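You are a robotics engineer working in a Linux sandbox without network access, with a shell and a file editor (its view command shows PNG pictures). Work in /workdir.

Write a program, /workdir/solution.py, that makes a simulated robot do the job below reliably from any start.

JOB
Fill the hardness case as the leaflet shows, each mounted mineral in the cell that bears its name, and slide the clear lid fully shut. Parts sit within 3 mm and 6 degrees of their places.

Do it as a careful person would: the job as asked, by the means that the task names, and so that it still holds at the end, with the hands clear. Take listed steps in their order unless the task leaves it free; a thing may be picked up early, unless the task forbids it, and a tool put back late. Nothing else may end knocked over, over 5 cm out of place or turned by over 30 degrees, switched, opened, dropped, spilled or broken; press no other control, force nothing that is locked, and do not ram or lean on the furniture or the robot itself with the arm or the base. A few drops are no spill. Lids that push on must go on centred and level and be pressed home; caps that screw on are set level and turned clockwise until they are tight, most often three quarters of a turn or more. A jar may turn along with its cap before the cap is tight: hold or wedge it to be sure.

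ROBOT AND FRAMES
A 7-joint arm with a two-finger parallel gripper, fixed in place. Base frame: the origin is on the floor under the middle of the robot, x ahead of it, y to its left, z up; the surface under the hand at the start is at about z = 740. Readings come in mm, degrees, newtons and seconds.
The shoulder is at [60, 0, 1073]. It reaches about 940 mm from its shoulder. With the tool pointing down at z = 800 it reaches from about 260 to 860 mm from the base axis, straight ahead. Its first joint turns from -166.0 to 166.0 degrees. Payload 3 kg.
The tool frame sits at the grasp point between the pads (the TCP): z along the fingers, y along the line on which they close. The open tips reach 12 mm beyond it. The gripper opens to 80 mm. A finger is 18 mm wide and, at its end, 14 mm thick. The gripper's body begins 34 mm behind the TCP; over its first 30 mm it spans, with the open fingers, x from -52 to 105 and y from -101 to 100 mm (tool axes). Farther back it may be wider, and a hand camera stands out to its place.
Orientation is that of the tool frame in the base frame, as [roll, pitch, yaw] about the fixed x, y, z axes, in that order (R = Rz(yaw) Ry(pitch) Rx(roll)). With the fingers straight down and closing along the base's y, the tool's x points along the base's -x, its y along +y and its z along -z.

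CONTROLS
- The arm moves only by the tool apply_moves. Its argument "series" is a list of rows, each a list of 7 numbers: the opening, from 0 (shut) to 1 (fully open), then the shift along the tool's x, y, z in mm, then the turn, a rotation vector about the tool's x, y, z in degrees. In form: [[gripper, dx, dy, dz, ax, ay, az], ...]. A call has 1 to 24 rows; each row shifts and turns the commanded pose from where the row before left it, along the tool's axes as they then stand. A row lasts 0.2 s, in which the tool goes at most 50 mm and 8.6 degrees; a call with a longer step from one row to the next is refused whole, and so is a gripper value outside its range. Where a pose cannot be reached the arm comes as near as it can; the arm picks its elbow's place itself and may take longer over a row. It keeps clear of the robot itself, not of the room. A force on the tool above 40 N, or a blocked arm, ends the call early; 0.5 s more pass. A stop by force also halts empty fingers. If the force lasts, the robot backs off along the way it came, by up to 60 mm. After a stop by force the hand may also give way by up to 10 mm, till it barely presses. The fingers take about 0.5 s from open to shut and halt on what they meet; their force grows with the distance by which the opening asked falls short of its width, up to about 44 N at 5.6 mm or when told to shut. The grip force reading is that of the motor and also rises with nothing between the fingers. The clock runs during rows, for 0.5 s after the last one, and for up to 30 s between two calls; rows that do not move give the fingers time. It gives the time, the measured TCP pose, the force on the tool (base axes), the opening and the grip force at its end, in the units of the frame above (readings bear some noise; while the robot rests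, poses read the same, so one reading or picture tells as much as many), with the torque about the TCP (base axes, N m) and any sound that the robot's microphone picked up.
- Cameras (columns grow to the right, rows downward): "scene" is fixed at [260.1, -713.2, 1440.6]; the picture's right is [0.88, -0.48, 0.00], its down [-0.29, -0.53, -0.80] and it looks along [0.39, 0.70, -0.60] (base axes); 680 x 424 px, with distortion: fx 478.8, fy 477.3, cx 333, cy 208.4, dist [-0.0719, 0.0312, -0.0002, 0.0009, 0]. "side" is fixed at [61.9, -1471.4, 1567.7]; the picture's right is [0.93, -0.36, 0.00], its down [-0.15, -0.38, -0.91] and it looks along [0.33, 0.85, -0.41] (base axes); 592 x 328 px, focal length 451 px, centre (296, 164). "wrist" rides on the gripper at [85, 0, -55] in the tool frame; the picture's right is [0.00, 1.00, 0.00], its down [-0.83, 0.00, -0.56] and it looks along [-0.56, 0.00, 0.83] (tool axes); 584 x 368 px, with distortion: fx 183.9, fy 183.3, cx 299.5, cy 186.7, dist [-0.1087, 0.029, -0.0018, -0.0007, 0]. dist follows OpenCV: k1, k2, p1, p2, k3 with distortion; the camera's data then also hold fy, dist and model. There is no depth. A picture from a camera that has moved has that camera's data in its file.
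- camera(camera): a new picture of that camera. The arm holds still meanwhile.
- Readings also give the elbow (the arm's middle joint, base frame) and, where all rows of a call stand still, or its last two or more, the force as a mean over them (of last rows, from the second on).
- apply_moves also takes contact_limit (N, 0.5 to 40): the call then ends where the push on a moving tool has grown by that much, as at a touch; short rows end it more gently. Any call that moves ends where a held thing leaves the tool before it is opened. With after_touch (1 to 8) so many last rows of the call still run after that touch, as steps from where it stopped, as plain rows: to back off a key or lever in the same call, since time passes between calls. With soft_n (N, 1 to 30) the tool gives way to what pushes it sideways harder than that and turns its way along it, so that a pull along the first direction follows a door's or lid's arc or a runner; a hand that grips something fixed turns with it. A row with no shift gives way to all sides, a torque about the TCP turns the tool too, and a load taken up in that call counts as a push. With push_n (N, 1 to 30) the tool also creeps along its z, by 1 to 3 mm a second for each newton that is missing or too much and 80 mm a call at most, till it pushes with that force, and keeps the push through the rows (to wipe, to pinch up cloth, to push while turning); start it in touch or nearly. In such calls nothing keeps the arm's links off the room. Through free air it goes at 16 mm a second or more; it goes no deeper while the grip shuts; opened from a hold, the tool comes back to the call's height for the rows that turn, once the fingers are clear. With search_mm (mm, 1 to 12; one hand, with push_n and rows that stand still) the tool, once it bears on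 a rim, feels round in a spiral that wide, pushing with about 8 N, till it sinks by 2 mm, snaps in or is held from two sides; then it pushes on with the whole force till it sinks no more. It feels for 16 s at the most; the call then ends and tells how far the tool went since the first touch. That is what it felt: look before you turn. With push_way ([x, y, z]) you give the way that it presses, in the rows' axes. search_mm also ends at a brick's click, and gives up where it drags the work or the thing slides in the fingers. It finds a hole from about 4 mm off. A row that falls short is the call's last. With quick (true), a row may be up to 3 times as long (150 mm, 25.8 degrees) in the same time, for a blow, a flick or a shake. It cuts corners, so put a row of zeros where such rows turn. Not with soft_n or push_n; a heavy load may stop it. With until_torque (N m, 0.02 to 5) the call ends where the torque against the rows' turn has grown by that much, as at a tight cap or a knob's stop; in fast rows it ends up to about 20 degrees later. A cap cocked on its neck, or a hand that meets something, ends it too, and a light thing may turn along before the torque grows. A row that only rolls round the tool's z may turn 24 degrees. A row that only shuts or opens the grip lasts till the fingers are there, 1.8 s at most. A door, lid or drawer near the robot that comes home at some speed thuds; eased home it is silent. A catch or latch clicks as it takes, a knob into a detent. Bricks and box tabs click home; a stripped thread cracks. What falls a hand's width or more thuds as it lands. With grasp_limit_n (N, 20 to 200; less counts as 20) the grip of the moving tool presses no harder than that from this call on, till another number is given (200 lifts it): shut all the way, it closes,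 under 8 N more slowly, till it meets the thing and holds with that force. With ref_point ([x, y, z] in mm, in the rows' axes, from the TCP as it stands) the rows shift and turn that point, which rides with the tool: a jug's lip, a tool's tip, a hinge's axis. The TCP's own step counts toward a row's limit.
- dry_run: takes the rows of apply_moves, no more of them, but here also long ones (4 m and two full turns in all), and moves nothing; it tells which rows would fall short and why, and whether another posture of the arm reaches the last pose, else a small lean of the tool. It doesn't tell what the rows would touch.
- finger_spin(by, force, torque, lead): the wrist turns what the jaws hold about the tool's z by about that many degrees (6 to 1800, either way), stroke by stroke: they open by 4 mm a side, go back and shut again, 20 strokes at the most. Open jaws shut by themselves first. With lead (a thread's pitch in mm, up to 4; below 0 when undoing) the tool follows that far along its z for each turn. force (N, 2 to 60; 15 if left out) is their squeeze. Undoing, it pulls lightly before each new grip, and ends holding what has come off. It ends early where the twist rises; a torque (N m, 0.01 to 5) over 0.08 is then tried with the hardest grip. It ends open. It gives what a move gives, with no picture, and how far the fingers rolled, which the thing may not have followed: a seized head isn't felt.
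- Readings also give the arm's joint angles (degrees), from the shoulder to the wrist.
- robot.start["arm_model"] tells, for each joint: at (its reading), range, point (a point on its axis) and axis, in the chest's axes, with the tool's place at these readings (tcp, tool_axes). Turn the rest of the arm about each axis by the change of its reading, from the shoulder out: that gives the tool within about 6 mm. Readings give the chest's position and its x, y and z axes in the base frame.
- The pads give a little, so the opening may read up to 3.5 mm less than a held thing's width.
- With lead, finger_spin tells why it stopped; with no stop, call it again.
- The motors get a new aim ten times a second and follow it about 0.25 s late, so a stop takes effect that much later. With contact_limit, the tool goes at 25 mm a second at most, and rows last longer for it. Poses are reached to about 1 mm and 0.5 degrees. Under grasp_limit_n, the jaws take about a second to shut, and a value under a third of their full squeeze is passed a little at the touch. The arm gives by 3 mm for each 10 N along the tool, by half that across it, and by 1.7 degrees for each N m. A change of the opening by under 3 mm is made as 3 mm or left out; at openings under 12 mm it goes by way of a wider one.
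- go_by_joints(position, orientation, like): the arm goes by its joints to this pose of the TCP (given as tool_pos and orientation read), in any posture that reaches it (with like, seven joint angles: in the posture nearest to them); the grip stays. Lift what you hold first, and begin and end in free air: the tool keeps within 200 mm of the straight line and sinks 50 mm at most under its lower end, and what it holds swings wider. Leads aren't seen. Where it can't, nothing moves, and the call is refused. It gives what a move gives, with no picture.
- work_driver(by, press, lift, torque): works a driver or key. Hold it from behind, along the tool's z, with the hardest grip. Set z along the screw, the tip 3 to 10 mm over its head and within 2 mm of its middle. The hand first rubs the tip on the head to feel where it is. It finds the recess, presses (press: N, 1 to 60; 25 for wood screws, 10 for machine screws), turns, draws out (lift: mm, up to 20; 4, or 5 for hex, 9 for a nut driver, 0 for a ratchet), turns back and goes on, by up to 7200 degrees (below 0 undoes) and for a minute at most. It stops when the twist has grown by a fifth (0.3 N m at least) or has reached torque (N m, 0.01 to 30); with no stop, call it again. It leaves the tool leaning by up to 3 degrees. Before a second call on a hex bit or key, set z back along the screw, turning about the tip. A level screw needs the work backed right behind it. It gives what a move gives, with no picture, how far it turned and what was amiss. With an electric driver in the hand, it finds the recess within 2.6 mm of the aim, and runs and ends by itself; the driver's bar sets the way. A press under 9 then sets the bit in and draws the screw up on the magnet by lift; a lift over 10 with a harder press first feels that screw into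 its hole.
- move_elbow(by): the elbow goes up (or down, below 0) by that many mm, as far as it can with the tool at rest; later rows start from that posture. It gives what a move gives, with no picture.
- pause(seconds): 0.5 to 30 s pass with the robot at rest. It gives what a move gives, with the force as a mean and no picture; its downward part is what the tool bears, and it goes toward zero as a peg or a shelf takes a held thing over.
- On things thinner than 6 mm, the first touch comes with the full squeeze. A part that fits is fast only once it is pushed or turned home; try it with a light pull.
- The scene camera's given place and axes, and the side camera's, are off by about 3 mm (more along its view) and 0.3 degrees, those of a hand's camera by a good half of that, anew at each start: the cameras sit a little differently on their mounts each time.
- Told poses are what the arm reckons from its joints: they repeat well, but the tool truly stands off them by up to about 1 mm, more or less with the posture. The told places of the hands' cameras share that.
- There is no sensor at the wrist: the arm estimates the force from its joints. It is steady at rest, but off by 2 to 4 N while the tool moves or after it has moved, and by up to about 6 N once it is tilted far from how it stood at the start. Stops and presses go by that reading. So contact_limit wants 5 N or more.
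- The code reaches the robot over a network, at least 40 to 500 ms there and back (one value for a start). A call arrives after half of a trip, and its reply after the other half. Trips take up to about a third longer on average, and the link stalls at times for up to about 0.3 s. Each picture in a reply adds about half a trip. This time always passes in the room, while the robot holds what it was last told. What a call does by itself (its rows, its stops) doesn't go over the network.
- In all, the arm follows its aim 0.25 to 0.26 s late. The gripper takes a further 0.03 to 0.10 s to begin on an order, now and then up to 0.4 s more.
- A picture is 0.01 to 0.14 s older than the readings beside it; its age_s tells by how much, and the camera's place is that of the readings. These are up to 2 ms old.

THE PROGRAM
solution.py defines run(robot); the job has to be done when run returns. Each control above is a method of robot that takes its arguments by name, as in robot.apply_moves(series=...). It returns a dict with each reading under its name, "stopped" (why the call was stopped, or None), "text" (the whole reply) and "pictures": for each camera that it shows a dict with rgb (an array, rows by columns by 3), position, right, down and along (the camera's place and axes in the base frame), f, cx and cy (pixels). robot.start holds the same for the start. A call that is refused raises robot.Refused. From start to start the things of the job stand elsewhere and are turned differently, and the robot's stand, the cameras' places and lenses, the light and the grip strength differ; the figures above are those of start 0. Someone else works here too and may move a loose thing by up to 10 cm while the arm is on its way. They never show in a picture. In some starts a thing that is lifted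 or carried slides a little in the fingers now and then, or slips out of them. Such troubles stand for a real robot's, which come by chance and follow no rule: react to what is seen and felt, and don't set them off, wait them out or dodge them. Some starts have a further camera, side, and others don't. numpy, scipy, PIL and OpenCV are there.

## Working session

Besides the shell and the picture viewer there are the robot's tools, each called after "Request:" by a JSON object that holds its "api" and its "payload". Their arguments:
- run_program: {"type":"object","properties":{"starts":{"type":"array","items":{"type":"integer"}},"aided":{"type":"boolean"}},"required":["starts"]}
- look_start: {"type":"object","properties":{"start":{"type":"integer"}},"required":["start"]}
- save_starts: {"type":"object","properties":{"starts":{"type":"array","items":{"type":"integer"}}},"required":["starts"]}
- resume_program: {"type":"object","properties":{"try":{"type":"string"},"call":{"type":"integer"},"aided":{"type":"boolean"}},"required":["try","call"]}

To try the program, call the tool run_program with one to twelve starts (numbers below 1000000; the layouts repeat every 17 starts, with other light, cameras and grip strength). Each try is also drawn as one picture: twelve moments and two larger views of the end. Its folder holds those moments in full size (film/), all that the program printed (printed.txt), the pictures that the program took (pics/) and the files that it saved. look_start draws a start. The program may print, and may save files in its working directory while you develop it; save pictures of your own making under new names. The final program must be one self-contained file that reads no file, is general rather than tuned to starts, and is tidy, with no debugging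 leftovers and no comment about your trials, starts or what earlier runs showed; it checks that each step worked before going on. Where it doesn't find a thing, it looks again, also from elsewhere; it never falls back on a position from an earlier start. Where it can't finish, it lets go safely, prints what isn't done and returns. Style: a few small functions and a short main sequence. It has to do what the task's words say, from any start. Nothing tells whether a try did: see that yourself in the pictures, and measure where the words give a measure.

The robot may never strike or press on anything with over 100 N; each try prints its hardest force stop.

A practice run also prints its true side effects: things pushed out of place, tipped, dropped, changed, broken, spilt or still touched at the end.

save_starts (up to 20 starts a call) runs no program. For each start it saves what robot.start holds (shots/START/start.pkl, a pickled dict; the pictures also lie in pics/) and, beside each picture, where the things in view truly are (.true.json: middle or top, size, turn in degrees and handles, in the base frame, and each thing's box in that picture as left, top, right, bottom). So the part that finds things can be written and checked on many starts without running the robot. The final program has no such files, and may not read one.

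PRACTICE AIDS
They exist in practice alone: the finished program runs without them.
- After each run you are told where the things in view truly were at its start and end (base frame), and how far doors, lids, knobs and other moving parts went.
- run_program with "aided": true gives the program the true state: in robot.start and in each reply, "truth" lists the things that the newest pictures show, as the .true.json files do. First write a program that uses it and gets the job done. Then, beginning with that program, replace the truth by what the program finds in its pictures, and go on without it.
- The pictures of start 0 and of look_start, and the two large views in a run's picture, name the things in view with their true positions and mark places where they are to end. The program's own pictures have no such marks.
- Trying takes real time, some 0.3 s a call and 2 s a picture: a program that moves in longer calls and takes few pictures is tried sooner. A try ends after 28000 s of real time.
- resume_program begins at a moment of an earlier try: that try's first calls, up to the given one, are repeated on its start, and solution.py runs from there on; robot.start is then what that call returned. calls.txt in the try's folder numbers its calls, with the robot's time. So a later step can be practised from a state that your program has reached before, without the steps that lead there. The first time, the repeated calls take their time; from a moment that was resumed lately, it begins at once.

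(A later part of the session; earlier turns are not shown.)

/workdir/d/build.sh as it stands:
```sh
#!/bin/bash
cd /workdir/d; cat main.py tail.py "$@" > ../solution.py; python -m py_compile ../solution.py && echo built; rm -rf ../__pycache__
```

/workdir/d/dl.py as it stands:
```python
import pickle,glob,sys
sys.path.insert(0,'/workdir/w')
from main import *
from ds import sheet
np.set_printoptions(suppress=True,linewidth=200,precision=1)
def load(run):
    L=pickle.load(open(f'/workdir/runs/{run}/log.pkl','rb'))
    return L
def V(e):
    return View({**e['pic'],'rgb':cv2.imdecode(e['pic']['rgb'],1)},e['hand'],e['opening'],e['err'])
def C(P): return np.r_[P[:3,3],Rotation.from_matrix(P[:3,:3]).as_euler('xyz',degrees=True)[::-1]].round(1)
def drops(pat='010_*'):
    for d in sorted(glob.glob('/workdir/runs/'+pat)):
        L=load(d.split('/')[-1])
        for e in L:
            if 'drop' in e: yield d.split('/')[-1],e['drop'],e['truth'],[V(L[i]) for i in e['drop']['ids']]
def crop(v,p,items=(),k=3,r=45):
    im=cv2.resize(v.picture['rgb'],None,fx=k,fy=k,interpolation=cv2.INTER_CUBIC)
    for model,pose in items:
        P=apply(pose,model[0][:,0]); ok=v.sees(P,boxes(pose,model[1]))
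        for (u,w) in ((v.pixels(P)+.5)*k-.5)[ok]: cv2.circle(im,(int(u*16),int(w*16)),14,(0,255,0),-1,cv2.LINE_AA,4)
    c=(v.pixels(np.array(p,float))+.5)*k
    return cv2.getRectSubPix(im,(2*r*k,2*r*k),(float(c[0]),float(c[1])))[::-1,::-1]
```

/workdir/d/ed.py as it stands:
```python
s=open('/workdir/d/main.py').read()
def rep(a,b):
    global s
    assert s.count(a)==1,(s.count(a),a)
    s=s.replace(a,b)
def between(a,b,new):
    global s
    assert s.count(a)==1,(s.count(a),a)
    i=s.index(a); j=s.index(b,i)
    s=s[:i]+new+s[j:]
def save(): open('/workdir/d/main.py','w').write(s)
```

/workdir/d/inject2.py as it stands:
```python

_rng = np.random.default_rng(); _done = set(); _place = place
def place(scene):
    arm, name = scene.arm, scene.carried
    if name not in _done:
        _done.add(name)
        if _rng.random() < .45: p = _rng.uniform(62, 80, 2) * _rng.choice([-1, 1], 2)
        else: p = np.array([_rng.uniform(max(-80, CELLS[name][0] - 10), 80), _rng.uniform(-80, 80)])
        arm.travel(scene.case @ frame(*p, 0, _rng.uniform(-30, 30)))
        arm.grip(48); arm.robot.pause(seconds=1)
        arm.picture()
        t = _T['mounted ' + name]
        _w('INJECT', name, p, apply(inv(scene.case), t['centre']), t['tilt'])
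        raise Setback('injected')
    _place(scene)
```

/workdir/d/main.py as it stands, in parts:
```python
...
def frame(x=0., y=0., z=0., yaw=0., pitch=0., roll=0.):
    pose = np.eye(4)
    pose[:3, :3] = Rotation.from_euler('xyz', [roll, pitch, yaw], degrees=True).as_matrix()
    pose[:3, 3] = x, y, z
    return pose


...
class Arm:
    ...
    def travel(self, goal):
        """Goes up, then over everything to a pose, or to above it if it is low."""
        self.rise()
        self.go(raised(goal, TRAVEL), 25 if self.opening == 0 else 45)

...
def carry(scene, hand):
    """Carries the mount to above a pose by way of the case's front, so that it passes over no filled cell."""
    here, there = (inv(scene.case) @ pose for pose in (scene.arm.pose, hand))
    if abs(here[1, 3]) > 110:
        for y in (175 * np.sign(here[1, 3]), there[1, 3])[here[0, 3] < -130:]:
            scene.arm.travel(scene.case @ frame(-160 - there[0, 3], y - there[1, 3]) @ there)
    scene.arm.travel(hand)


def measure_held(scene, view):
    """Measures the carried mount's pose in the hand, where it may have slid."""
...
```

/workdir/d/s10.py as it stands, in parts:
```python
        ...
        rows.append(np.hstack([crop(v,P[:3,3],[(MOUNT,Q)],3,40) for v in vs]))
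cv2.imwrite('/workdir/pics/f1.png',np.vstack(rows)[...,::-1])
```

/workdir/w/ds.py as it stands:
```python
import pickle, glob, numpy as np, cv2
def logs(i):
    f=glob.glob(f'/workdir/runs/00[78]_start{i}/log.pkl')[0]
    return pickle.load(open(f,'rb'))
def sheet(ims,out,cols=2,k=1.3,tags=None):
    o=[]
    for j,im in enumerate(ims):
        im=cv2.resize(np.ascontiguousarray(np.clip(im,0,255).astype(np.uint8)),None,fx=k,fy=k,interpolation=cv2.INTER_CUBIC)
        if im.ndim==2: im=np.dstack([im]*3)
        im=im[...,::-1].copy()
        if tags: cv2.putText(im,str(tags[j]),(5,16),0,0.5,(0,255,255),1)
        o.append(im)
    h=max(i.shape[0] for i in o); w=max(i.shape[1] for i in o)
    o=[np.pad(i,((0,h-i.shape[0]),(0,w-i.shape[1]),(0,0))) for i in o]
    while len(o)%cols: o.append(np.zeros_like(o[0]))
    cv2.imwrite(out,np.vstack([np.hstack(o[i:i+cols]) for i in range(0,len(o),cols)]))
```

```bash
cd /workdir/d; cat > e3.py <<'E'
from ed import *
between("    if abs(here[1, 3]) > 110:","    scene.arm.travel(hand)\n\n\ndef measure",'''    if abs(here[1, 3]) > 110:
        for y in [175 * np.sign(here[1, 3])] * (here[0, 3] > -130).item() + [there[1, 3]]:
            scene.arm.travel(scene.case @ frame(-160 - there[0, 3], y - there[1, 3]) @ there)
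''')
rep('''        for y in [175 * np.sign(here[1, 3])] * (here[0, 3] > -130).item() + [there[1, 3]]:
''','''        corner = [175 * np.sign(here[1, 3])] if here[0, 3] > -130 else []
        for y in [*corner, there[1, 3]]:
''')
save()
E
python e3.py; ./build.sh inject2.py; grep -v "^          \|^$" ../runs/016_start7/dev.txt | sed -n '10,60p' | cut -c1-250
```

```text
built
  51.9    fit track_case CASE [16] [560.2 -80.1 740.2   6.1  -0.1  -0.1] d [ 0.2  0.2 -0.  -0.   0.  -0. ] 0.77
  51.9 find_case [560.2 -80.1 740.2   6.1   0.    0. ] ([559.0, -80.0], [740.0, 803.0], -84.0, 0)
  62.8 survey 
  62.8 plan_grip talc (array([709.8, 125.9, 772.3,  36.4,   0. ,   0. ]), array([ 0.,  0., 12.,  0.,  0.,  0.])) open 40 room 9.2 case [170.7 188.9  20.1  30.3   0.    0. ] ([709.0, 126.0], [749.0, 787.0], 37.0, 0)
  68.5    fit pick MOUNT [21] [709.2 126.  760.1  36.4  -0.    0. ] d [-0.4  0.4 -0.2  0.  -0.  -0. ] 0.66
  72.1    move 47 True [709.2 126.  800.1  36.4  -0.    0. ] miss [-0.2 -0.1 -0.7] [0.6, 0.5, -0.4]
  74.0    move 48 True [709.2 126.  772.1  36.4  -0.    0. ] miss [-0.  -0.  -0.5] [0.2, -0.6, -0.4]
  76.8 pick talc True 33.3 [ -0.    0.  -11.5   0.    0.3   0. ] [709.2 125.6 842.   36.3  -0.2   0.3] ([709.0, 126.0], [819.0, 857.0], 36.0, 0)
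  79.7 INJECT talc [72.3 79.2] [77.  72.3 34.8] 0
  79.7 PRINT Trying again: injected
  86.4    fit track_case CASE [24] [560.2 -80.1 740.3   6.1  -0.1  -0. ] d [ 0.1  0.2  0.  -0.   0.  -0. ] 0.76
  86.4 find_case [560.2 -80.1 740.3   6.1   0.    0. ] ([559.0, -80.0], [740.0, 803.0], -84.0, 0)
  97.9 survey 
  97.9 likely_blocks (array([629.8,  -0.9, 766. ,  15.1,  -1.1, 179.3]), np.float64(0.43)) (array([506.9, -24.6, 759.3,  96.5,  14.6,  31.4]), np.float64(0.35)) (array([513.6, -79.2, 760.3,   3.2,  14.8,   0.4]), np.float64(0.33))
 122.1 survey 
 122.1 likely_blocks
 122.1 plan_grip talc (array([624.5,  -5.3, 791.9,  40. , -15. ,  -0. ]), array([ -6.1,  -2.8,  25.2,  24.7, -15. ,   0. ])) open 30 room 2.0 case [77.5 71.4 26.5  9.2  0.   0. ] ([629.0, 0.0], [756.0, 794.0], 16.0, 0)
 138.6    fit pick MOUNT [33] [630.1  -0.6 766.6  15.7  -0.    0. ] d [ 0.5  0.2 -0.2  0.  -0.   0.4] 0.61
 141.4    move 80 True [619.5  -9.6 818.8  40.4 -15.    0. ] miss [0.6 0.2 0.2] [0.9, -1.1, 0.6]
 143.4    move 81 True [625.   -4.9 791.8  40.4 -15.    0. ] miss [0.4 0.8 0.1] [0.9, -1.7, 1.2]
 145.7 pick talc False 28.7 [ -0.9  -0.3 -26.  -25.7  13.7  -6.4] [625.7  -4.6 841.3  40.5 -15.1   0.2] ([630.0, 0.0], [805.0, 844.0], 16.0, 0)
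 149.9    move 85 True [688.6  96.3 804.6   8.7 -16.   -0. ] miss [ 0.3 -0.1 -0. ] [0.3, -0.7, -0.3]
 149.9    stop 86 stopped in row 13: the force on the tool changed by as much  [689.9, 96.4, 784.6] [0.8, -0.8, 0.4] 28.7
 153.3    move 86 False [688.6  96.3 781.6   8.7 -16.   -0. ] miss [1.3 0.1 3. ] [0.8, -0.8, 0.4]
 157.2 set_aside [694.9  96.9 759.4 -16.2  -0.8   0.5]
 169.0 survey 
 169.0 plan_grip talc (array([696.4,  97.3, 771.8,  74. ,   0. ,   0. ]), array([ 0.,  0., 12.,  0.,  0.,  0.])) open 40 room 8.8 case [154.4 161.9  19.6  67.8   0.    0. ] ([695.0, 98.0], [749.0, 787.0], -16.0, 0)
 173.4    fit pick MOUNT [38] [696.4  97.8 759.8  74.2  -0.    0. ] d [ 0.5  0.2 -0.   0.  -0.   0.3] 0.64
 177.1    move 101 True [696.4  97.8 799.8  74.2  -0.    0. ] miss [0.6 0.3 0.3] [0.2, -0.6, -0.1]
 179.1    move 102 True [696.4  97.8 771.8  74.2  -0.    0. ] miss [ 0.5 -0.2 -0.3] [-0.2, 0.7, -0.6]
 181.8 pick talc True 33.3 [  0.1   0.  -11.7   0.    0.1   0. ] [696.1  97.6 841.8  73.9  -0.1   0.1] ([696.0, 98.0], [819.0, 857.0], -16.0, 0)
 181.8 Traceback (most recent call last):
  File "solution.py", line 1158, in run
    try: _run(_Robot(robot))
         ~~~~^^^^^^^^^^^^^^^
  File "solution.py", line 1079, in run
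    fill_case(scene)
    ~~~~~~~~~^^^^^^^
  File "solution.py", line 914, in fill_case
    seat(scene, name)
    ~~~~^^^^^^^^^^^^^
  File "solution.py", line 894, in seat
    put_in_cell(scene, name)
    ~~~~~~~~~~~^^^^^^^^^^^^^
  File "solution.py", line 881, in put_in_cell
    place(scene)
    ~~~~~^^^^^^^
  File "solution.py", line 1175, in place
    _place(scene)
    ~~~~~~^^^^^^^
  File "solution.py", line 812, in place
```

Request:
{"api": "run_program", "payload": {"starts": [7,2], "aided": true}}

```text
start 7: the program ran to its end; ended at 1867 s after 872 calls; force stops 0; side effects: none; picture: runs/017_start7/film.png
truly, at the start (base frame, mm): hardness case middle [559.0, -80.0, 771.0], turned -84.0 degrees; mounted talc middle [631.0, 94.0, 768.0], turned 37.0 degrees; mounted gypsum middle [696.0, 266.0, 766.0], turned -179.0 degrees; mounted calcite middle [566.0, 166.0, 765.0], turned -88.0 degrees; mounted fluorite middle [749.0, 170.0, 766.0], turned -83.0 degrees; mounted apatite middle [494.0, 333.0, 758.0], turned 71.0 degrees; mounted orthoclase middle [566.0, 90.0, 766.0], turned -84.0 degrees; mounted quartz middle [487.0, 151.0, 757.0], turned -128.0 degrees; mounted topaz middle [637.0, 171.0, 768.0], turned -173.0 degrees; mounted corundum middle [608.0, 337.0, 757.0], turned 94.0 degrees; sliding lid middle [695.0, -448.0, 769.0], turned -165.0 degrees; mineral board middle [644.0, 167.0, 746.0], turned -90.0 degrees
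truly, at the end (base frame, mm): hardness case middle [578.0, -61.0, 771.0], turned -89.0 degrees; mounted talc middle [634.0, -3.0, 769.0], turned 1.0 degrees; mounted gypsum middle [635.0, -61.0, 767.0], turned 1.0 degrees; mounted calcite middle [637.0, -117.0, 766.0], turned 91.0 degrees; mounted fluorite middle [576.0, -3.0, 767.0], turned -180.0 degrees; mounted apatite middle [494.0, 333.0, 758.0], turned 71.0 degrees; mounted orthoclase middle [662.0, 23.0, 781.0], turned -179.0 degrees; mounted quartz middle [487.0, 151.0, 757.0], turned -128.0 degrees; mounted topaz middle [637.0, 178.0, 768.0], turned -172.0 degrees; mounted corundum middle [608.0, 337.0, 757.0], turned 94.0 degrees; sliding lid middle [695.0, -448.0, 769.0], turned -165.0 degrees; mineral board middle [644.0, 174.0, 746.0], turned -89.0 degrees; hardness case leaflet middle [919.0, -72.0, 873.0], turned -89.0 degrees; lid board middle [624.0, -389.0, 748.0], turned -78.0 degrees
Trying again: injected
Trying again: injected
Trying again: injected
Trying again: injected
Trying again: injected
Trying again: the fingers missed the orthoclase
Trying again: stopped in row 2: the held thing left the tool; the commanded pose is now the measured one
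Trying again: the fingers met something on the way to the orthoclase
Trying again: the fingers missed the orthoclase
Trying again: the fingers met something on the way to the orthoclase
Trying again: the fingers met something on the way to the orthoclase
Trying again: the fingers met something on the way to the orthoclase
Trying again: the fingers met something on the way to the orthoclase
Not done: the orthoclase could not be seated. Minerals not in their cells: apatite, orthoclase, quartz, topaz, corundum. The lid is not shut.

start 2: the program ran to its end; ended at 2854 s after 1303 calls; force stops 0; side effects: none; picture: runs/017_start2/film.png
truly, at the start (base frame, mm): hardness case middle [751.0, -28.0, 771.0], turned -88.0 degrees; mounted talc middle [730.0, 154.0, 768.0], turned -86.0 degrees; mounted gypsum middle [825.0, 304.0, 766.0], turned -97.0 degrees; mounted calcite middle [652.0, 230.0, 765.0], turned -88.0 degrees; mounted fluorite middle [726.0, 284.0, 766.0], turned -63.0 degrees; mounted apatite middle [828.0, 380.0, 758.0], turned -122.0 degrees; mounted orthoclase middle [652.0, 154.0, 766.0], turned -84.0 degrees; mounted quartz middle [808.0, 184.0, 766.0], turned -108.0 degrees; mounted topaz middle [710.0, 226.0, 768.0], turned 6.0 degrees; mounted corundum middle [675.0, 385.0, 757.0], turned 93.0 degrees; sliding lid middle [713.0, -408.0, 767.0], turned 10.0 degrees
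truly, at the end (base frame, mm): hardness case middle [751.0, -8.0, 771.0], turned -84.0 degrees; mounted talc middle [802.0, 55.0, 769.0], turned 96.0 degrees; mounted gypsum middle [808.0, -2.0, 767.0], turned 6.0 degrees; mounted calcite middle [815.0, -59.0, 766.0], turned -174.0 degrees; mounted fluorite middle [744.0, 49.0, 767.0], turned -84.0 degrees; mounted apatite middle [751.0, -8.0, 768.0], turned 96.0 degrees; mounted orthoclase middle [756.0, -65.0, 767.0], turned 96.0 degrees; mounted quartz middle [824.0, 82.0, 784.0], turned 174.0 degrees; mounted topaz middle [708.0, 229.0, 768.0], turned 8.0 degrees; mounted corundum middle [675.0, 385.0, 757.0], turned 93.0 degrees; sliding lid middle [713.0, -408.0, 767.0], turned 10.0 degrees; mineral board middle [727.0, 234.0, 746.0], turned -88.0 degrees; hardness case leaflet middle [1031.0, -44.0, 873.0], turned -89.0 degrees; lid board middle [717.0, -312.0, 748.0], turned -103.0 degrees
Trying again: injected
Trying again: injected
Trying again: stopped in row 5: the held thing left the tool; the commanded pose is now the measured one
Trying again: injected
Trying again: the fingers missed the gypsum
Trying again: stopped in row 3: the held thing left the tool; the commanded pose is now the measured one
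Trying again: the fingers missed the gypsum
Trying again: injected
Trying again: stopped in row 5: the held thing left the tool; the commanded pose is now the measured one
Trying again: injected
Trying again: injected
Trying again: injected
Trying again: the fingers met something on the way to the quartz
Trying again: the fingers met something on the way to the quartz
Trying again: the fingers met something on the way to the quartz
Trying again: the fingers met something on the way to the quartz
Trying again: the fingers met something on the way to the quartz
Trying again: the fingers missed the quartz
Not done: the quartz could not be seated. Minerals not in their cells: quartz, topaz, corundum. The lid is not shut.
```

```bash
cd /workdir/d; for r in 017_start7 017_start2; do echo == $r; grep "INJECT\|PRINT\|plan_grip\| pick \|drag_clear\|set_aside" ../runs/$r/dev.txt | grep -v "fit pick" | sed 's/array//g; s/  */ /g' | cut -c1-215 | awk '/INJECT orthoclase|INJECT quartz/{f=1} f||/INJECT/' | head -48; done
```

```text
== 017_start7
 58.7 INJECT talc [-71.9 -64.8] [-73.4 -65.3 34.7] 0
 126.8 INJECT calcite [-64.6 -79.9] [-66. -79.2 31.5] 0
 497.8 INJECT gypsum [-63.1 -65.2] [-63.8 -66.3 32.7] 0
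 565.2 INJECT fluorite [ 50.4 -44.3] [-12. 2.3 32.9] 90
 704.3 INJECT orthoclase [75.3 65.8] [81.9 81. 42.7] 46
 704.3 PRINT Trying again: injected
 937.9 plan_grip orthoclase (([636.8, 4.5, 793.1, 93.4, 32.6, 24.6]), ([-9.2, 0. , 11.1, -0. , -6. , -0. ])) open 40 room -2.0 case [80.2 77.3 39.3 90.5 38. 26.5] ([633.0, 9.0], [755.0, 812.0], 169.0, 46)
 965.1 drag_clear orthoclase [637.3 -14.8 842.6 -75. 0.1 -0.2]
 998.5 plan_grip orthoclase (([619.6, 3.5, 803.5, 100. , -30. , -24. ]), ([ -2.6, 27.2, 3.5, 25.4, -22.5, -87.4])) open 28 room 1.3 case [ 79.6 80.6 38.4 100.7 2.8 56.6] ([635.0, 11.0], [758.0, 806.0], -166.0, 57)
1017.6 PRINT Trying again: the fingers missed the orthoclase
1061.9 plan_grip orthoclase (([620.1, 0.1, 801. , 100. , -30. , -24. ]), ([-25. , -9. , 4.9, 116.8, -24.8, -80.5])) open 29 room 0.5 case [79.8 82. 37.8 0.8 49.4 -8.8] ([634.0, 11.0], [756.0, 807.0], -174.0, 51)
1083.7 PRINT Trying again: stopped in row 2: the held thing left the tool; the commanded pose is now the measured one
1129.0 plan_grip orthoclase (([619.9, 0.1, 801. , -80. , 30. , 24. ]), ([-25.1, -9.2, 5.2, -63.3, 24.7, 79.1])) open 29 room 1.0 case [79.8 82.3 37.8 0.4 48.2 -8.5] ([634.0, 11.0], [757.0, 807.0], -174.0, 50)
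1154.8 PRINT Trying again: the fingers met something on the way to the orthoclase
1200.2 plan_grip orthoclase (([620.2, 0.2, 801. , 100. , -30. , -24. ]), ([ -9.1, 25. , 4.9, 27. , -24.9, -80.5])) open 29 room 0.8 case [79.5 82.1 37.7 97.6 6. 49.6] ([634.0, 11.0], [757.0, 807.0], -174.0, 51)
1221.8 PRINT Trying again: the fingers missed the orthoclase
1266.1 plan_grip orthoclase (([617.6, -3. , 802.5, -90. , 30. , 24. ]), ([-26.1, -11.9, 5.9, -71.2, 25.6, 75.3])) open 27 room -0.1 case [79.3 83.2 39.5 0.2 45.2 -1. ] ([633.0, 11.0], [760.0, 808.0], -174.0, 46)
1296.2 drag_clear orthoclase [602.5 9.4 842.1 -90.1 -0. -0.1]
1331.4 plan_grip orthoclase (([636.4, 2.8, 802.7, 10. , 0. , 24. ]), ([-12.9, -9.1, 19.9, 2.2, -45.7, 24.5])) open 35 room -0.4 case [79. 83.1 39.2 0.6 45.6 -2.9] ([633.0, 11.0], [759.0, 808.0], -174.0, 47)
1354.5 PRINT Trying again: the fingers met something on the way to the orthoclase
1397.4 plan_grip orthoclase (([636.4, 2.8, 802.6, 10. , 0. , 24. ]), ([-12.8, -9. , 20. , 2.2, -45.4, 24.5])) open 35 room -0.3 case [79.5 83. 39.2 0.4 45.3 -2.9] ([633.0, 11.0], [759.0, 808.0], -174.0, 47)
1420.4 PRINT Trying again: the fingers met something on the way to the orthoclase
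1463.0 plan_grip orthoclase (([635.7, 10.4, 796.3, 10. , -15. , 12. ]), ([ -8.3, -1.3, 16. , 2. , -61.3, 12.5])) open 44 room -1.6 case [79.4 83.3 38.8 0.5 46.2 -2.8] ([633.0, 11.0], [759.0, 808.0], -174.0, 47)
1488.5 drag_clear orthoclase [646.2 14.5 840.4 104.9 -0.1 0.1]
1527.4 plan_grip orthoclase (([640.8, 6.3, 792.8, 90. , -15. , -12. ]), ([-14.6, -5.6, 4.5, 103.6, -23.5, -83.8])) open 46 room 2.9 case [ 90.4 82.5 36.8 -2.5 66.8 -15. ] ([645.0, 13.0], [756.0, 804.0], -177.0, 67)
1541.9 PRINT Trying again: the fingers met something on the way to the orthoclase
1587.1 plan_grip orthoclase (([644.8, 15.5, 793.6, 0. , 30. , -24. ]), ([ 1.7, 12.9, 11.3, -103.8, -32. , -2.2])) open 44 room -2.0 case [ 80.2 81.5 37.2 104. 6.3 65.2] ([645.0, 13.0], [756.0, 804.0], -176.0, 66)
1610.5 drag_clear orthoclase [657.9 10.9 840.3 90.1 0. -0.2]
1649.3 plan_grip orthoclase (([652.1, 20.1, 791. , 100. , 0. , -12. ]), ([-11.7, 7.9, 7.6, 93. , -12.6, -86.1])) open 45 room 2.2 case [ 90.6 79.9 38.4 -3.7 73.2 -22.5] ([656.0, 13.0], [758.0, 803.0], -180.0, 75)
1662.5 PRINT Trying again: the fingers met something on the way to the orthoclase
1707.8 plan_grip orthoclase (([642.5, 16.9, 803.1, 100. , 30. , -12. ]), ([ 7.1, 26.1, 1.1, -26.1, -3.3, -81.7])) open 28 room -1.1 case [ 79.5 81. 38.1 111.7 6.1 74.1] ([656.0, 13.0], [758.0, 803.0], -180.0, 75)
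1731.2 drag_clear orthoclase [630.9 9.9 841.4 180. 0.1 -0. ]
1773.6 plan_grip orthoclase (([650.3, 12. , 793.9, 0. , 30. , -12. ]), ([-16. , -0.1, 5. , -13.5, -34.6, 9.8])) open 44 room -1.2 case [ 80. 81.6 36.8 1.7 66.8 -16.2] ([656.0, 13.0], [756.0, 804.0], -180.0, 69)
1798.0 drag_clear orthoclase [631.4 10. 841.9 179.8 -0.1 0. ]
1840.0 plan_grip orthoclase (([655.4, 10. , 795.2, 1.3, 40.2, 5.4]), ([-9.5, -3.1, 13.8, -0. , -6. , 12. ])) open 40 room -1.3 case [79.5 82.3 38.2 0.3 46.2 -7.2] ([655.0, 12.0], [758.0, 808.0], -180.0, 47)
1867.0 drag_clear orthoclase [660.2 26.4 842.1 59.9 0. 0.1]
1867.0 PRINT Not done: the orthoclase could not be seated. Minerals not in their cells: apatite, orthoclase, quartz, topaz, corundum. The lid is not shut.
== 017_start2
 64.3 INJECT talc [ 48.2 -38.3] [ 48.5 -37.9 35.1] 0
 138.9 INJECT calcite [70.9 14.2] [46.9 19.4 32.1] 0
 297.5 INJECT gypsum [ 74.8 -67.7] [ 73. -84.7 44.2] 43
 715.2 INJECT fluorite [72.7 77.7] [82.3 79.9 44.3] 43
1430.9 INJECT orthoclase [ 32.9 -44.7] [-10.3 -56. 32.1] 90
1430.9 PRINT Trying again: injected
1479.5 plan_grip orthoclase (([747.8, -66.9, 781.6, -47.4, -22. , -12.5]), ([-10.9, 1.3, 4.9, 180. , 66. , 6. ])) open 40 room 2.9 case [ -6.8 -61.2 30.6 -153.4 72.8 87.1] ([745.0, -67.0], [750.0, 793.0], 35.0, 90)
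1498.5 pick orthoclase False 34.8 [ 0.1 0. -11.1 0. -66.1 0. ] [746.2 -65.5 842. -45.6 -20.9 -12.5] ([744.0, -68.0], [809.0, 853.0], 36.0, 89)
1513.7 set_aside [560.3 180.1 755.6 19.8 -22.1 -0. ]
1526.5 plan_grip orthoclase (([560.1, 179.2, 761.3, 25.6, 0. , 0. ]), ([ 0., -0., 12., -0., 0., 0.])) open 40 room 9.3 case [-169.3 207.7 9.3 19.9 0. 0. ] ([560.0, 179.0], [740.0, 773.0], 115.0, 0)
1543.2 pick orthoclase True 33.1 [ -0.5 0. -11.6 0. 0.1 0. ] [560.4 178.8 841.8 25.7 -0.4 -0. ] ([559.0, 178.0], [821.0, 854.0], 116.0, 0)
1568.9 plan_grip apatite (([825.5, 379.7, 762.4, 58.4, -30. , -6. ]), ([ -2.5, 1.3, 12.3, 0. , -30. , -6. ])) open 40 room 2.4 case [117.3 381.6 10.3 52.6 0. 0. ] ([827.0, 382.0], [740.0, 775.0], -121.0, 0)
1584.2 pick apatite False 33.6 [ -3.5 0. -13.7 0. 30.3 0. ] [823.4 378. 841.7 59.3 -30.2 -5.9] ([827.0, 382.0], [818.0, 853.0], -122.0, 0)
1598.0 set_aside [640.2 300.3 759.6 27.4 2.3 0. ]
1611.2 plan_grip apatite (([642.8, 302.6, 770.9, 28.9, 0. , 0. ]), ([-0., 0., 12., 0., 0., 0.])) open 40 room 8.0 case [-74.9 322. 19.1 23.1 0. 0. ] ([643.0, 302.0], [749.0, 784.0], -151.0, 0)
1627.3 pick apatite True 33.1 [ 0.8 0. -12.1 0. -0. 0. ] [642.9 302.4 842. 29. 0.1 -0. ] ([643.0, 302.0], [820.0, 855.0], -151.0, 0)
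1632.6 INJECT apatite [ 53.5 -56.5] [ 26.8 -67.8 43.2] 53
1632.6 PRINT Trying again: injected
1681.0 plan_grip apatite (([788.4, -72.1, 800.4, 10. , 0. , -12. ]), ([-17.1, -3.5, 13.7, 173.3, 50.5, -23.5])) open 43 room 3.1 case [ 32.6 -66.6 38.4 -179.1 50.7 -9.9] ([783.0, -75.0], [757.0, 809.0], -174.0, 53)
1699.8 pick apatite False 34.8 [ -0.3 0. -21.1 0. -52.8 0. ] [787.6 -71.8 841.8 10. -1.2 -11.8] ([782.0, -75.0], [799.0, 850.0], -174.0, 51)
1714.8 set_aside [560.3 180.1 752.4 19.8 -8.8 -0. ]
1727.8 plan_grip apatite (([558.3, 183.1, 762.1, 100.2, 0. , 0. ]), ([ 0., 0., 12., 90., 0., 0.])) open 40 room 6.5 case [-170.9 211.5 10.1 4.4 0. 0. ] ([558.0, 183.0], [740.0, 775.0], -170.0, 0)
1742.6 pick apatite True 33.1 [ 0.1 0. -12.3 0. -0. 0. ] [558.6 183. 841.8 100.2 0. 0.1] ([559.0, 183.0], [820.0, 855.0], -170.0, 0)
1781.9 plan_grip quartz (([807.9, 187.7, 772.3, 72.7, 0. , 0. ]), ([ 0., 0., 12., 0., 0., 0.])) open 40 room 9.4 case [ 77.9 191.3 20.6 66.9 0. 0. ] ([807.0, 187.0], [749.0, 783.0], -107.0, 0)
1793.8 pick quartz True 33.1 [ 0.3 0. -12.5 0. 0.1 0. ] [806.9 186.6 842.2 72.9 -0.1 -0.1] ([807.0, 187.0], [819.0, 853.0], -107.0, 0)
1798.5 INJECT quartz [62.4 74.5] [82.1 81.6 44.2] 44
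1798.5 PRINT Trying again: injected
1847.0 plan_grip quartz (([821.8, 82.4, 791.8, 5.6, 3.6, -26.7]), ([ -3.1, 4.5, 14. , -90. , -18. , 12. ])) open 40 room -1.7 case [80.4 78.2 38.5 92.7 38.6 22.6] ([823.0, 79.0], [755.0, 812.0], 174.0, 44)
1865.7 drag_clear quartz [796.5 75.8 841.9 180. -0.1 -0.1]
1981.1 plan_grip quartz (([816.7, 81.6, 788.2, 8.5, -2.8, -34.4]), ([ -1.3, 8.5, 9.3, -90. , -24. , 6. ])) open 40 room -2.3 case [80.9 78. 38.6 90.4 40.3 20.4] ([824.0, 79.0], [756.0, 811.0], 173.0, 44)
2005.6 drag_clear quartz [828.4 50.9 839.9 -75. 0. 0.2]
2064.5 plan_grip quartz (([822.8, 84.2, 792.5, 10. , 0. , -24. ]), ([ 0.4, 6.6, 14.8, -104. , -41.8, 1.9])) open 45 room -2.1 case [ 77.8 80.6 38.2 105.1 16.2 45.7] ([822.0, 80.0], [756.0, 812.0], -176.0, 47)
2083.5 drag_clear quartz [797.5 77.5 842.5 179.9 0.2 -0.2]
2127.8 plan_grip quartz (([827.1, 68.3, 799.6, 0. , 0. , 24. ]), ([-19.6, -0.2, 11.9, -94.6, -16.1, 66.1])) open 45 room -0.5 case [80.9 77.9 38.5 90.1 40.7 20. ] ([824.0, 79.0], [756.0, 811.0], 173.0, 44)
2145.1 PRINT Trying again: the fingers met something on the way to the quartz
2191.1 plan_grip quartz (([827.2, 68.4, 799.8, 0. , 0. , 24. ]), ([-19.6, -0.3, 12. , -94.4, -15.9, 65.9])) open 45 room -0.8 case [81.1 77.8 38.3 89.8 40.6 19.6] ([824.0, 79.0], [756.0, 811.0], 173.0, 44)
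2208.2 PRINT Trying again: the fingers met something on the way to the quartz
2254.7 plan_grip quartz (([827.2, 68.4, 799.8, 0. , 0. , 24. ]), ([-19.6, -0.2, 11.9, -94.5, -16. , 66.2])) open 45 room -0.4 case [80.9 77.7 38.6 90. 40.8 19.8] ([824.0, 79.0], [756.0, 811.0], 173.0, 44)
2271.8 PRINT Trying again: the fingers met something on the way to the quartz
2318.4 plan_grip quartz (([817.9, 81.9, 788.3, 4.6, 1.7, -34.8]), ([ -1.3, 7.5, 10.1, -90. , -18. , 6. ])) open 40 room -2.0 case [80.8 77.8 38.4 90.4 40.8 20.3] ([824.0, 79.0], [756.0, 811.0], 173.0, 44)
2337.4 drag_clear quartz [838.3 71. 840.4 75.2 0.1 -0. ]
2378.6 plan_grip quartz (([829.5, 82.1, 789.6, 9.8, 2.2, -23.1]), ([ -2.5, -2.5, 14. , -90. , -24. , 12. ])) open 40 room -2.1 case [80.8 78.5 39. 95.6 35.1 26.7] ([824.0, 79.0], [755.0, 812.0], 175.0, 44)
2402.2 drag_clear quartz [822.2 54.8 840.1 -89.9 0.2 0.1]
2439.7 plan_grip quartz (([824. , 84.3, 792.2, 10. , 0. , -24. ]), ([ 0.6, 7.1, 14.1, -105.2, -45. , 1.4])) open 45 room -2.0 case [ 79. 80.8 38.2 105.3 14.2 48.8] ([824.0, 80.0], [756.0, 811.0], -175.0, 49)
2465.1 drag_clear quartz [826.3 53.8 839. -75.2 0.1 0.1]
2503.9 plan_grip quartz (([827.3, 68.3, 802.5, 10. , 0. , 24. ]), ([-14.8, -9.7, 15.4, -21.6, -49. , 41.2])) open 38 room 0.9 case [79.6 78.4 41.3 17.4 51.2 -0.9] ([825.0, 77.0], [761.0, 810.0], -157.0, 52)
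2522.5 PRINT Trying again: the fingers met something on the way to the quartz
2570.4 plan_grip quartz (([827.4, 68.2, 802.7, 10. , 0. , 24. ]), ([-14.7, -9.9, 15.5, -21.7, -48.7, 42. ])) open 38 room 0.8 case [78.2 78.2 41.5 17.1 51.1 -2.2] ([825.0, 77.0], [761.0, 810.0], -157.0, 52)
```

```bash
cd /workdir/d; cat > s12.py <<'E'
from dl import *
import re
rows=[]
for run,name,sel in (('017_start7','orthoclase',(1,-1)),('017_start2','quartz',(1,-1))):
    L=load(run)
    txt=open(f'/workdir/runs/{run}/dev.txt').read(); txt=txt[txt.index('INJECT '+name):]
    ids=[int(m) for m in re.findall(r'fit pick \w+ \[(\d+)\]',txt)]
    for i in (ids[0],ids[-1]):
        t=L[i]['truth']['mounted '+name]
        rows.append(np.hstack([crop(V(L[j]),t['centre'],[],3,50) for j in (i-4,i-3,i-2,i-1)]))
cv2.imwrite('/workdir/pics/f1.png',np.clip(np.vstack(rows)[...,::-1]*1.5,0,255))
E
python s12.py
```

```text
[ WARN:0@0.682] global loadsave.cpp:1063 imwrite_ Unsupported depth image for selected encoder is fallbacked to CV_8U.
```

View /workdir/pics/f1.png

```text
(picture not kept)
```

```bash
cd /workdir/d; cat > show.sh <<'E'
#!/bin/bash
grep "INJECT\|PRINT\|plan_grip\| pick \|drag_clear\|set_aside\|likely" ../runs/$1/dev.txt | grep -v "fit pick" | sed 's/array//g; s/np.float64//g; s/  */ /g; s/[][()]//g; s/Trying again//' | awk -v a=$2 -v b=$3 '$1>=a && $1<=b' | cut -c1-${4:-190}
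E
chmod +x show.sh; ./show.sh 017_start7 120 500; echo; ./show.sh 017_start2 295 1400 | grep -v likely
```

```text
 122.2 pick calcite True 33.3  -0. 0. -11.5 0. 0.1 0.  567.3 164.8 842.6 92.2 -0.4 -0.  567.0, 165.0, 820.0, 853.0, -88.0, 0
 126.8 INJECT calcite -64.6 -79.9 -66. -79.2 31.5 0
 126.8 PRINT : injected
 144.8 likely_blocks  503.8, -166.5, 766.9, 0.2, 0. , 0. , 0.44  578.5, -72.1, 789.7, -177.5, 1.3, 7.8, 0.35
 170.5 likely_blocks  503.8, -166.3, 767. , 0.4, 0. , 0. , 0.45
 189.4 likely_blocks  568.9, -73.6, 759.1, -169.5, 32.8, 33.4, 0.34
 208.2 likely_blocks  503.5, -166. , 766.8, 0.9, 0. , 0. , 0.52 502. , -25.1, 758.8, 99.5, 12.8, 9.6, 0.33
 234.3 likely_blocks  504. , -166.3, 766.8, -179.7, 0. , 0. , 0.46
 252.9 likely_blocks
 270.5 likely_blocks
 295.6 likely_blocks
 321.7 likely_blocks
 347.4 likely_blocks 826.1, 107. , 762.9, -21.9, 81.4, -23.1, 0.33 624.6, -12.8, 792. , 97.3, 0. , 0. , 0.33
 372.4 likely_blocks
 391.1 likely_blocks 602.3, -33.4, 789.9, -18.2, 57.7, 90.7, 0.33
 409.7 likely_blocks  504. , -166.8, 766.8, 179.7, 0. , 0. , 0.4  492.8, -227.6, 796.8, -17. , 31.2, -137.1, 0.34
 433.8 likely_blocks  509.6, -134. , 764.3, -174.8, 4.6, -170. , 0.33
 433.8 plan_grip calcite  506.9, -166.4, 781.5, 90.4, 0. , 12. ,  3.1, 0. , 14.7, 90. , 0. , 12.  open 40 room 1.1 case -65.1 -79.7 26.6 -5.8 0. 0.  503.0, -166.0, 756.0, 789.0, -180.0, 0
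 448.9 pick calcite True 34.2  -0.3 0. -15. 0. 0.1 0.   507.5 -166.4 841.9 89.8 -0.1 12.2 505.0, -167.0, 816.0, 849.0, 179.0, 0
 480.9 plan_grip gypsum 696.9, 265.9, 771.1, 91.4, 0. , 0. ,  0., 0., 12., 90., 0., 0. open 40 room 8.1 case 172.8 329.5 18.7 -4.7 0. 0.  696.0, 266.0, 749.0, 783.0, -179.0, 0
 492.2 pick gypsum True 33.3  -0.2 0. -11.8 0. -0. 0.  697.4 265.7 841.2 91.2 0. 0.2 697.0, 266.0, 819.0, 853.0, -179.0, 0
 497.8 INJECT gypsum -63.1 -65.2 -63.8 -66.3 32.7 0
 497.8 PRINT : injected

 297.5 INJECT gypsum  74.8 -67.7  73. -84.7 44.2 43
 297.5 PRINT : injected
 345.8 plan_grip gypsum  820.7, -121.2, 803. , 80. , -15. , -12. , -10.1, 2.1, 27.1, 86.8, 24.9, -27.5 open 33 room 0.2 case  72.8 -80. 39.5 -5.1 12.9 41.  827.0, -110.0, 757.0, 811.0, 177.0
 363.4 PRINT : the fingers missed the gypsum
 411.7 plan_grip gypsum 838.8, -99. , 797.8, 10. , -15. , -24. ,  2.7, 18. , 9.8, 15.9, -16.2, -74.1 open 47 room 1.8 case  80.7 -79.5 38.6 10. 7.5 47.7 836.0, -109.0, 757.0, 809.0, -169.0, 
 431.7 PRINT : stopped in row 3: the held thing left the tool; the commanded pose is now the measured one
 477.8 plan_grip gypsum  823.1, -107.7, 813.4, 100. , 0. , -12. , -17.1, -5. , -17.7, -16.4, 40.3, 152.9 open 42 room 5.1 case  73.2 -79.6 48.7 90.1 42.3 -174.3 825.0, -112.0, 759.0, 809.0, 
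 491.6 PRINT : the fingers missed the gypsum
 539.8 plan_grip gypsum  840. , -100.3, 800.8, 10. , -15. , -24. ,  -2. , -2.2, -15.2, 96.1, 26.7, -168.2 open 42 room 2.0 case  81. -80.7 47.2 93.9 33.3 -167.6 839.0, -111.0, 757.0, 808.0, 
 556.6 pick gypsum False 34.1  -4.8 0. -14.1 180. -27.2 180.   839.3 -101.1 841.9 10.8 -15. -22.1 839.0, -111.0, 797.0, 848.0, -178.0, 147
 572.2 set_aside  560.3 200.1 759.3 -128.2 -71.2 -180. 
 611.5 plan_grip gypsum 561.9, 200.8, 765.9, 61.1, -36.3, -0.3,  -9.7, -0. , 7.1, 180. , 54. , 0.  open 40 room 7.0 case -177.8 246.3 16.5 11.3 89.6 133.1 562.0, 201.0, 740.0, 774.0, -120.0,
 628.8 pick gypsum False 34.1  0.3 0. -11.5 0. -53.7 0.  561.9 200.3 841.5 61.2 -36.6 -0.6 563.0, 201.0, 816.0, 850.0, 145.0, 90
 644.3 set_aside 560.3 180.1 752.7 19.8 -9.7 0. 
 656.7 plan_grip gypsum 560. , 180.6, 762.4, 19.9, 0. , 0. ,  0., -0., 12., 0., 0., 0. open 40 room 10.4 case -184.5 220.1 10.7 17.1 0. 0.  560.0, 180.0, 740.0, 774.0, 20.0, 0
 673.1 pick gypsum True 33.1  -0.4 0. -11.9 0. -0.2 0.  559.8 181. 842. 19.9 -0.2 -0.3 559.0, 181.0, 820.0, 853.0, 20.0, 0
 698.4 plan_grip fluorite 726.9, 284.7, 771.6, 27.6, 0. , 0. ,  0., 0., 12., -0., 0., 0. open 40 room 8.7 case -12.5 316.4 19.9 24.8 0. 0.  726.0, 284.0, 749.0, 784.0, -63.0, 0
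 710.7 pick fluorite True 33.1  0.2 0. -12.4 0. -0.2 0.  725.5 283.8 841.7 26.9 -0.2 0.3 726.0, 283.0, 819.0, 854.0, -63.0, 0
 715.2 INJECT fluorite 72.7 77.7 82.3 79.9 44.3 43
 715.2 PRINT : injected
 763.1 plan_grip fluorite 833.8, 56. , 793.2, 6.4, 0.1, -19.8,  -3.1, 3.9, 14.7, -90. , -30. , 12.  open 40 room -1.9 case 79.1 77.3 39.4 93.7 31.8 30.1 833.0, 53.0, 755.0, 813.0, -83.0, 43
 787.1 drag_clear fluorite 830.5 28.9 842.5 -90. -0. 0.1
 825.1 plan_grip fluorite 819.1, 56.6, 802. , 0. , 0. , -12. ,  -2.9, 21.2, 13.8, -104.5, -30.7, 21.7 open 42 room -1.6 case  77.8 78. 39.5 101.1 25.5 37.6 832.0, 54.0, 755.0, 814.0, -76.0, 
 843.2 drag_clear fluorite  808. 51.8 841.5 -179.9 -0.1 -0.1
 886.9 plan_grip fluorite 825.6, 56.4, 798.5, 0. , 0. , -12. ,  -4.7, 13.4, 15.3, -96.7, -25.4, 23.4 open 43 room -1.7 case 79.3 77. 39.4 94.4 32.4 29.4 833.0, 53.0, 755.0, 813.0, -83.0, 43
 910.1 drag_clear fluorite 835.5 30.4 841.3 -75. 0. 0. 
 947.4 plan_grip fluorite 818.4, 51.4, 797.1, 0. , 0. , 0. ,  -3.1, 18.6, 6.6, -111.3, -33.1, 32.3 open 46 room -1.8 case  77.1 78.7 40. 106.1 19.3 41.4 832.0, 54.0, 756.0, 813.0, -72.0, 45
 965.5 drag_clear fluorite 807.7 51.8 841.6 180. 0.2 -0.3
1008.7 plan_grip fluorite 818.4, 51.3, 796.8, 0. , 0. , 0. ,  -3.4, 18.5, 6.9, -110.4, -32.1, 32.4 open 46 room -1.8 case  77.2 78.5 39.7 105.6 20.2 40.3 831.0, 54.0, 756.0, 814.0, -72.0, 45
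1026.2 drag_clear fluorite 808. 52. 842.2 179.9 0.1 -0.1
1069.8 plan_grip fluorite 823.8, 54.9, 791.3, 180. , 30. , 24. ,  -2.2, 11.9, 8.6, 58.8, 46.4, -28.3 open 46 room -1.8 case 79.5 76.6 39.4 93.1 34.5 28.1 833.0, 53.0, 756.0, 813.0, -84.0, 43
1093.1 drag_clear fluorite 830.1 29.4 839.2 -90. 0.1 0.2
1130.9 plan_grip fluorite 830.4, 53.1, 797.5, 180. , 30. , 12. ,  -6. , 8.8, 15.1, 51.2, 52. , -39.8 open 41 room -1.6 case 78.1 77. 39.4 98.9 27.3 35.4 832.0, 53.0, 755.0, 814.0, -78.0, 44
1154.9 drag_clear fluorite 834.5 30. 841.7 -75.1 0. -0.1
1193.3 plan_grip fluorite 824.1, 53.5, 793. , -0. , -15. , -12. ,  -0.9, 11.7, 8.1, -127.2, -47.1, 26.9 open 49 room -1.7 case  76.5 79. 39.6 108.9 14.9 43.5 831.0, 54.0, 757.0, 813.0, -69.0
1217.7 drag_clear fluorite 834.1 27.6 839.4 -75. 0.2 0.2
1277.2 plan_grip fluorite 823.2, 41.1, 808.4, 30. , -15. , 12. , -23.4, -1.1, 12.1, -5.2, -62.5, 10.3 open 41 room 1.2 case 75.6 74.8 43.5 37.1 47. 8.1 831.0, 50.0, 762.0, 814.0, -56.0, 48
1295.3 pick fluorite False 33.1  -0.2 0. -25.9 0. 62.8 0.  822.7 40. 841.9 29.8 -15.7 12.1 831.0, 49.0, 795.0, 847.0, -57.0, 48
1311.1 set_aside 560.4 140.1 754.9 15.6 18.8 -0. 
1324.5 plan_grip fluorite 562.5, 140.6, 762. , 6. , 0. , 0. ,  0., 0., 12., -0., 0., 0. open 40 room 10.0 case -184.2 180.1 10.3 3.2 0. 0.  562.0, 140.0, 740.0, 775.0, -84.0, 0
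1341.6 pick fluorite True 33.1  -0.3 0. -11.8 0. 0.1 0.  562.9 140.6 842.3 6.4 0.2 0.1 562.0, 140.0, 820.0, 855.0, -84.0, 0
1380.9 plan_grip orthoclase 652.9, 156. , 771.3, 96.7, 0. , 0. ,  0., -0., 12., 90., 0., 0. open 40 room 8.3 case -79.4 175.3 19.4 0.9 0. 0.  652.0, 156.0, 749.0, 782.0, -83.0, 0
1392.0 PRINT : stopped in row 5: the held thing left the tool; the commanded pose is now the measured one
```

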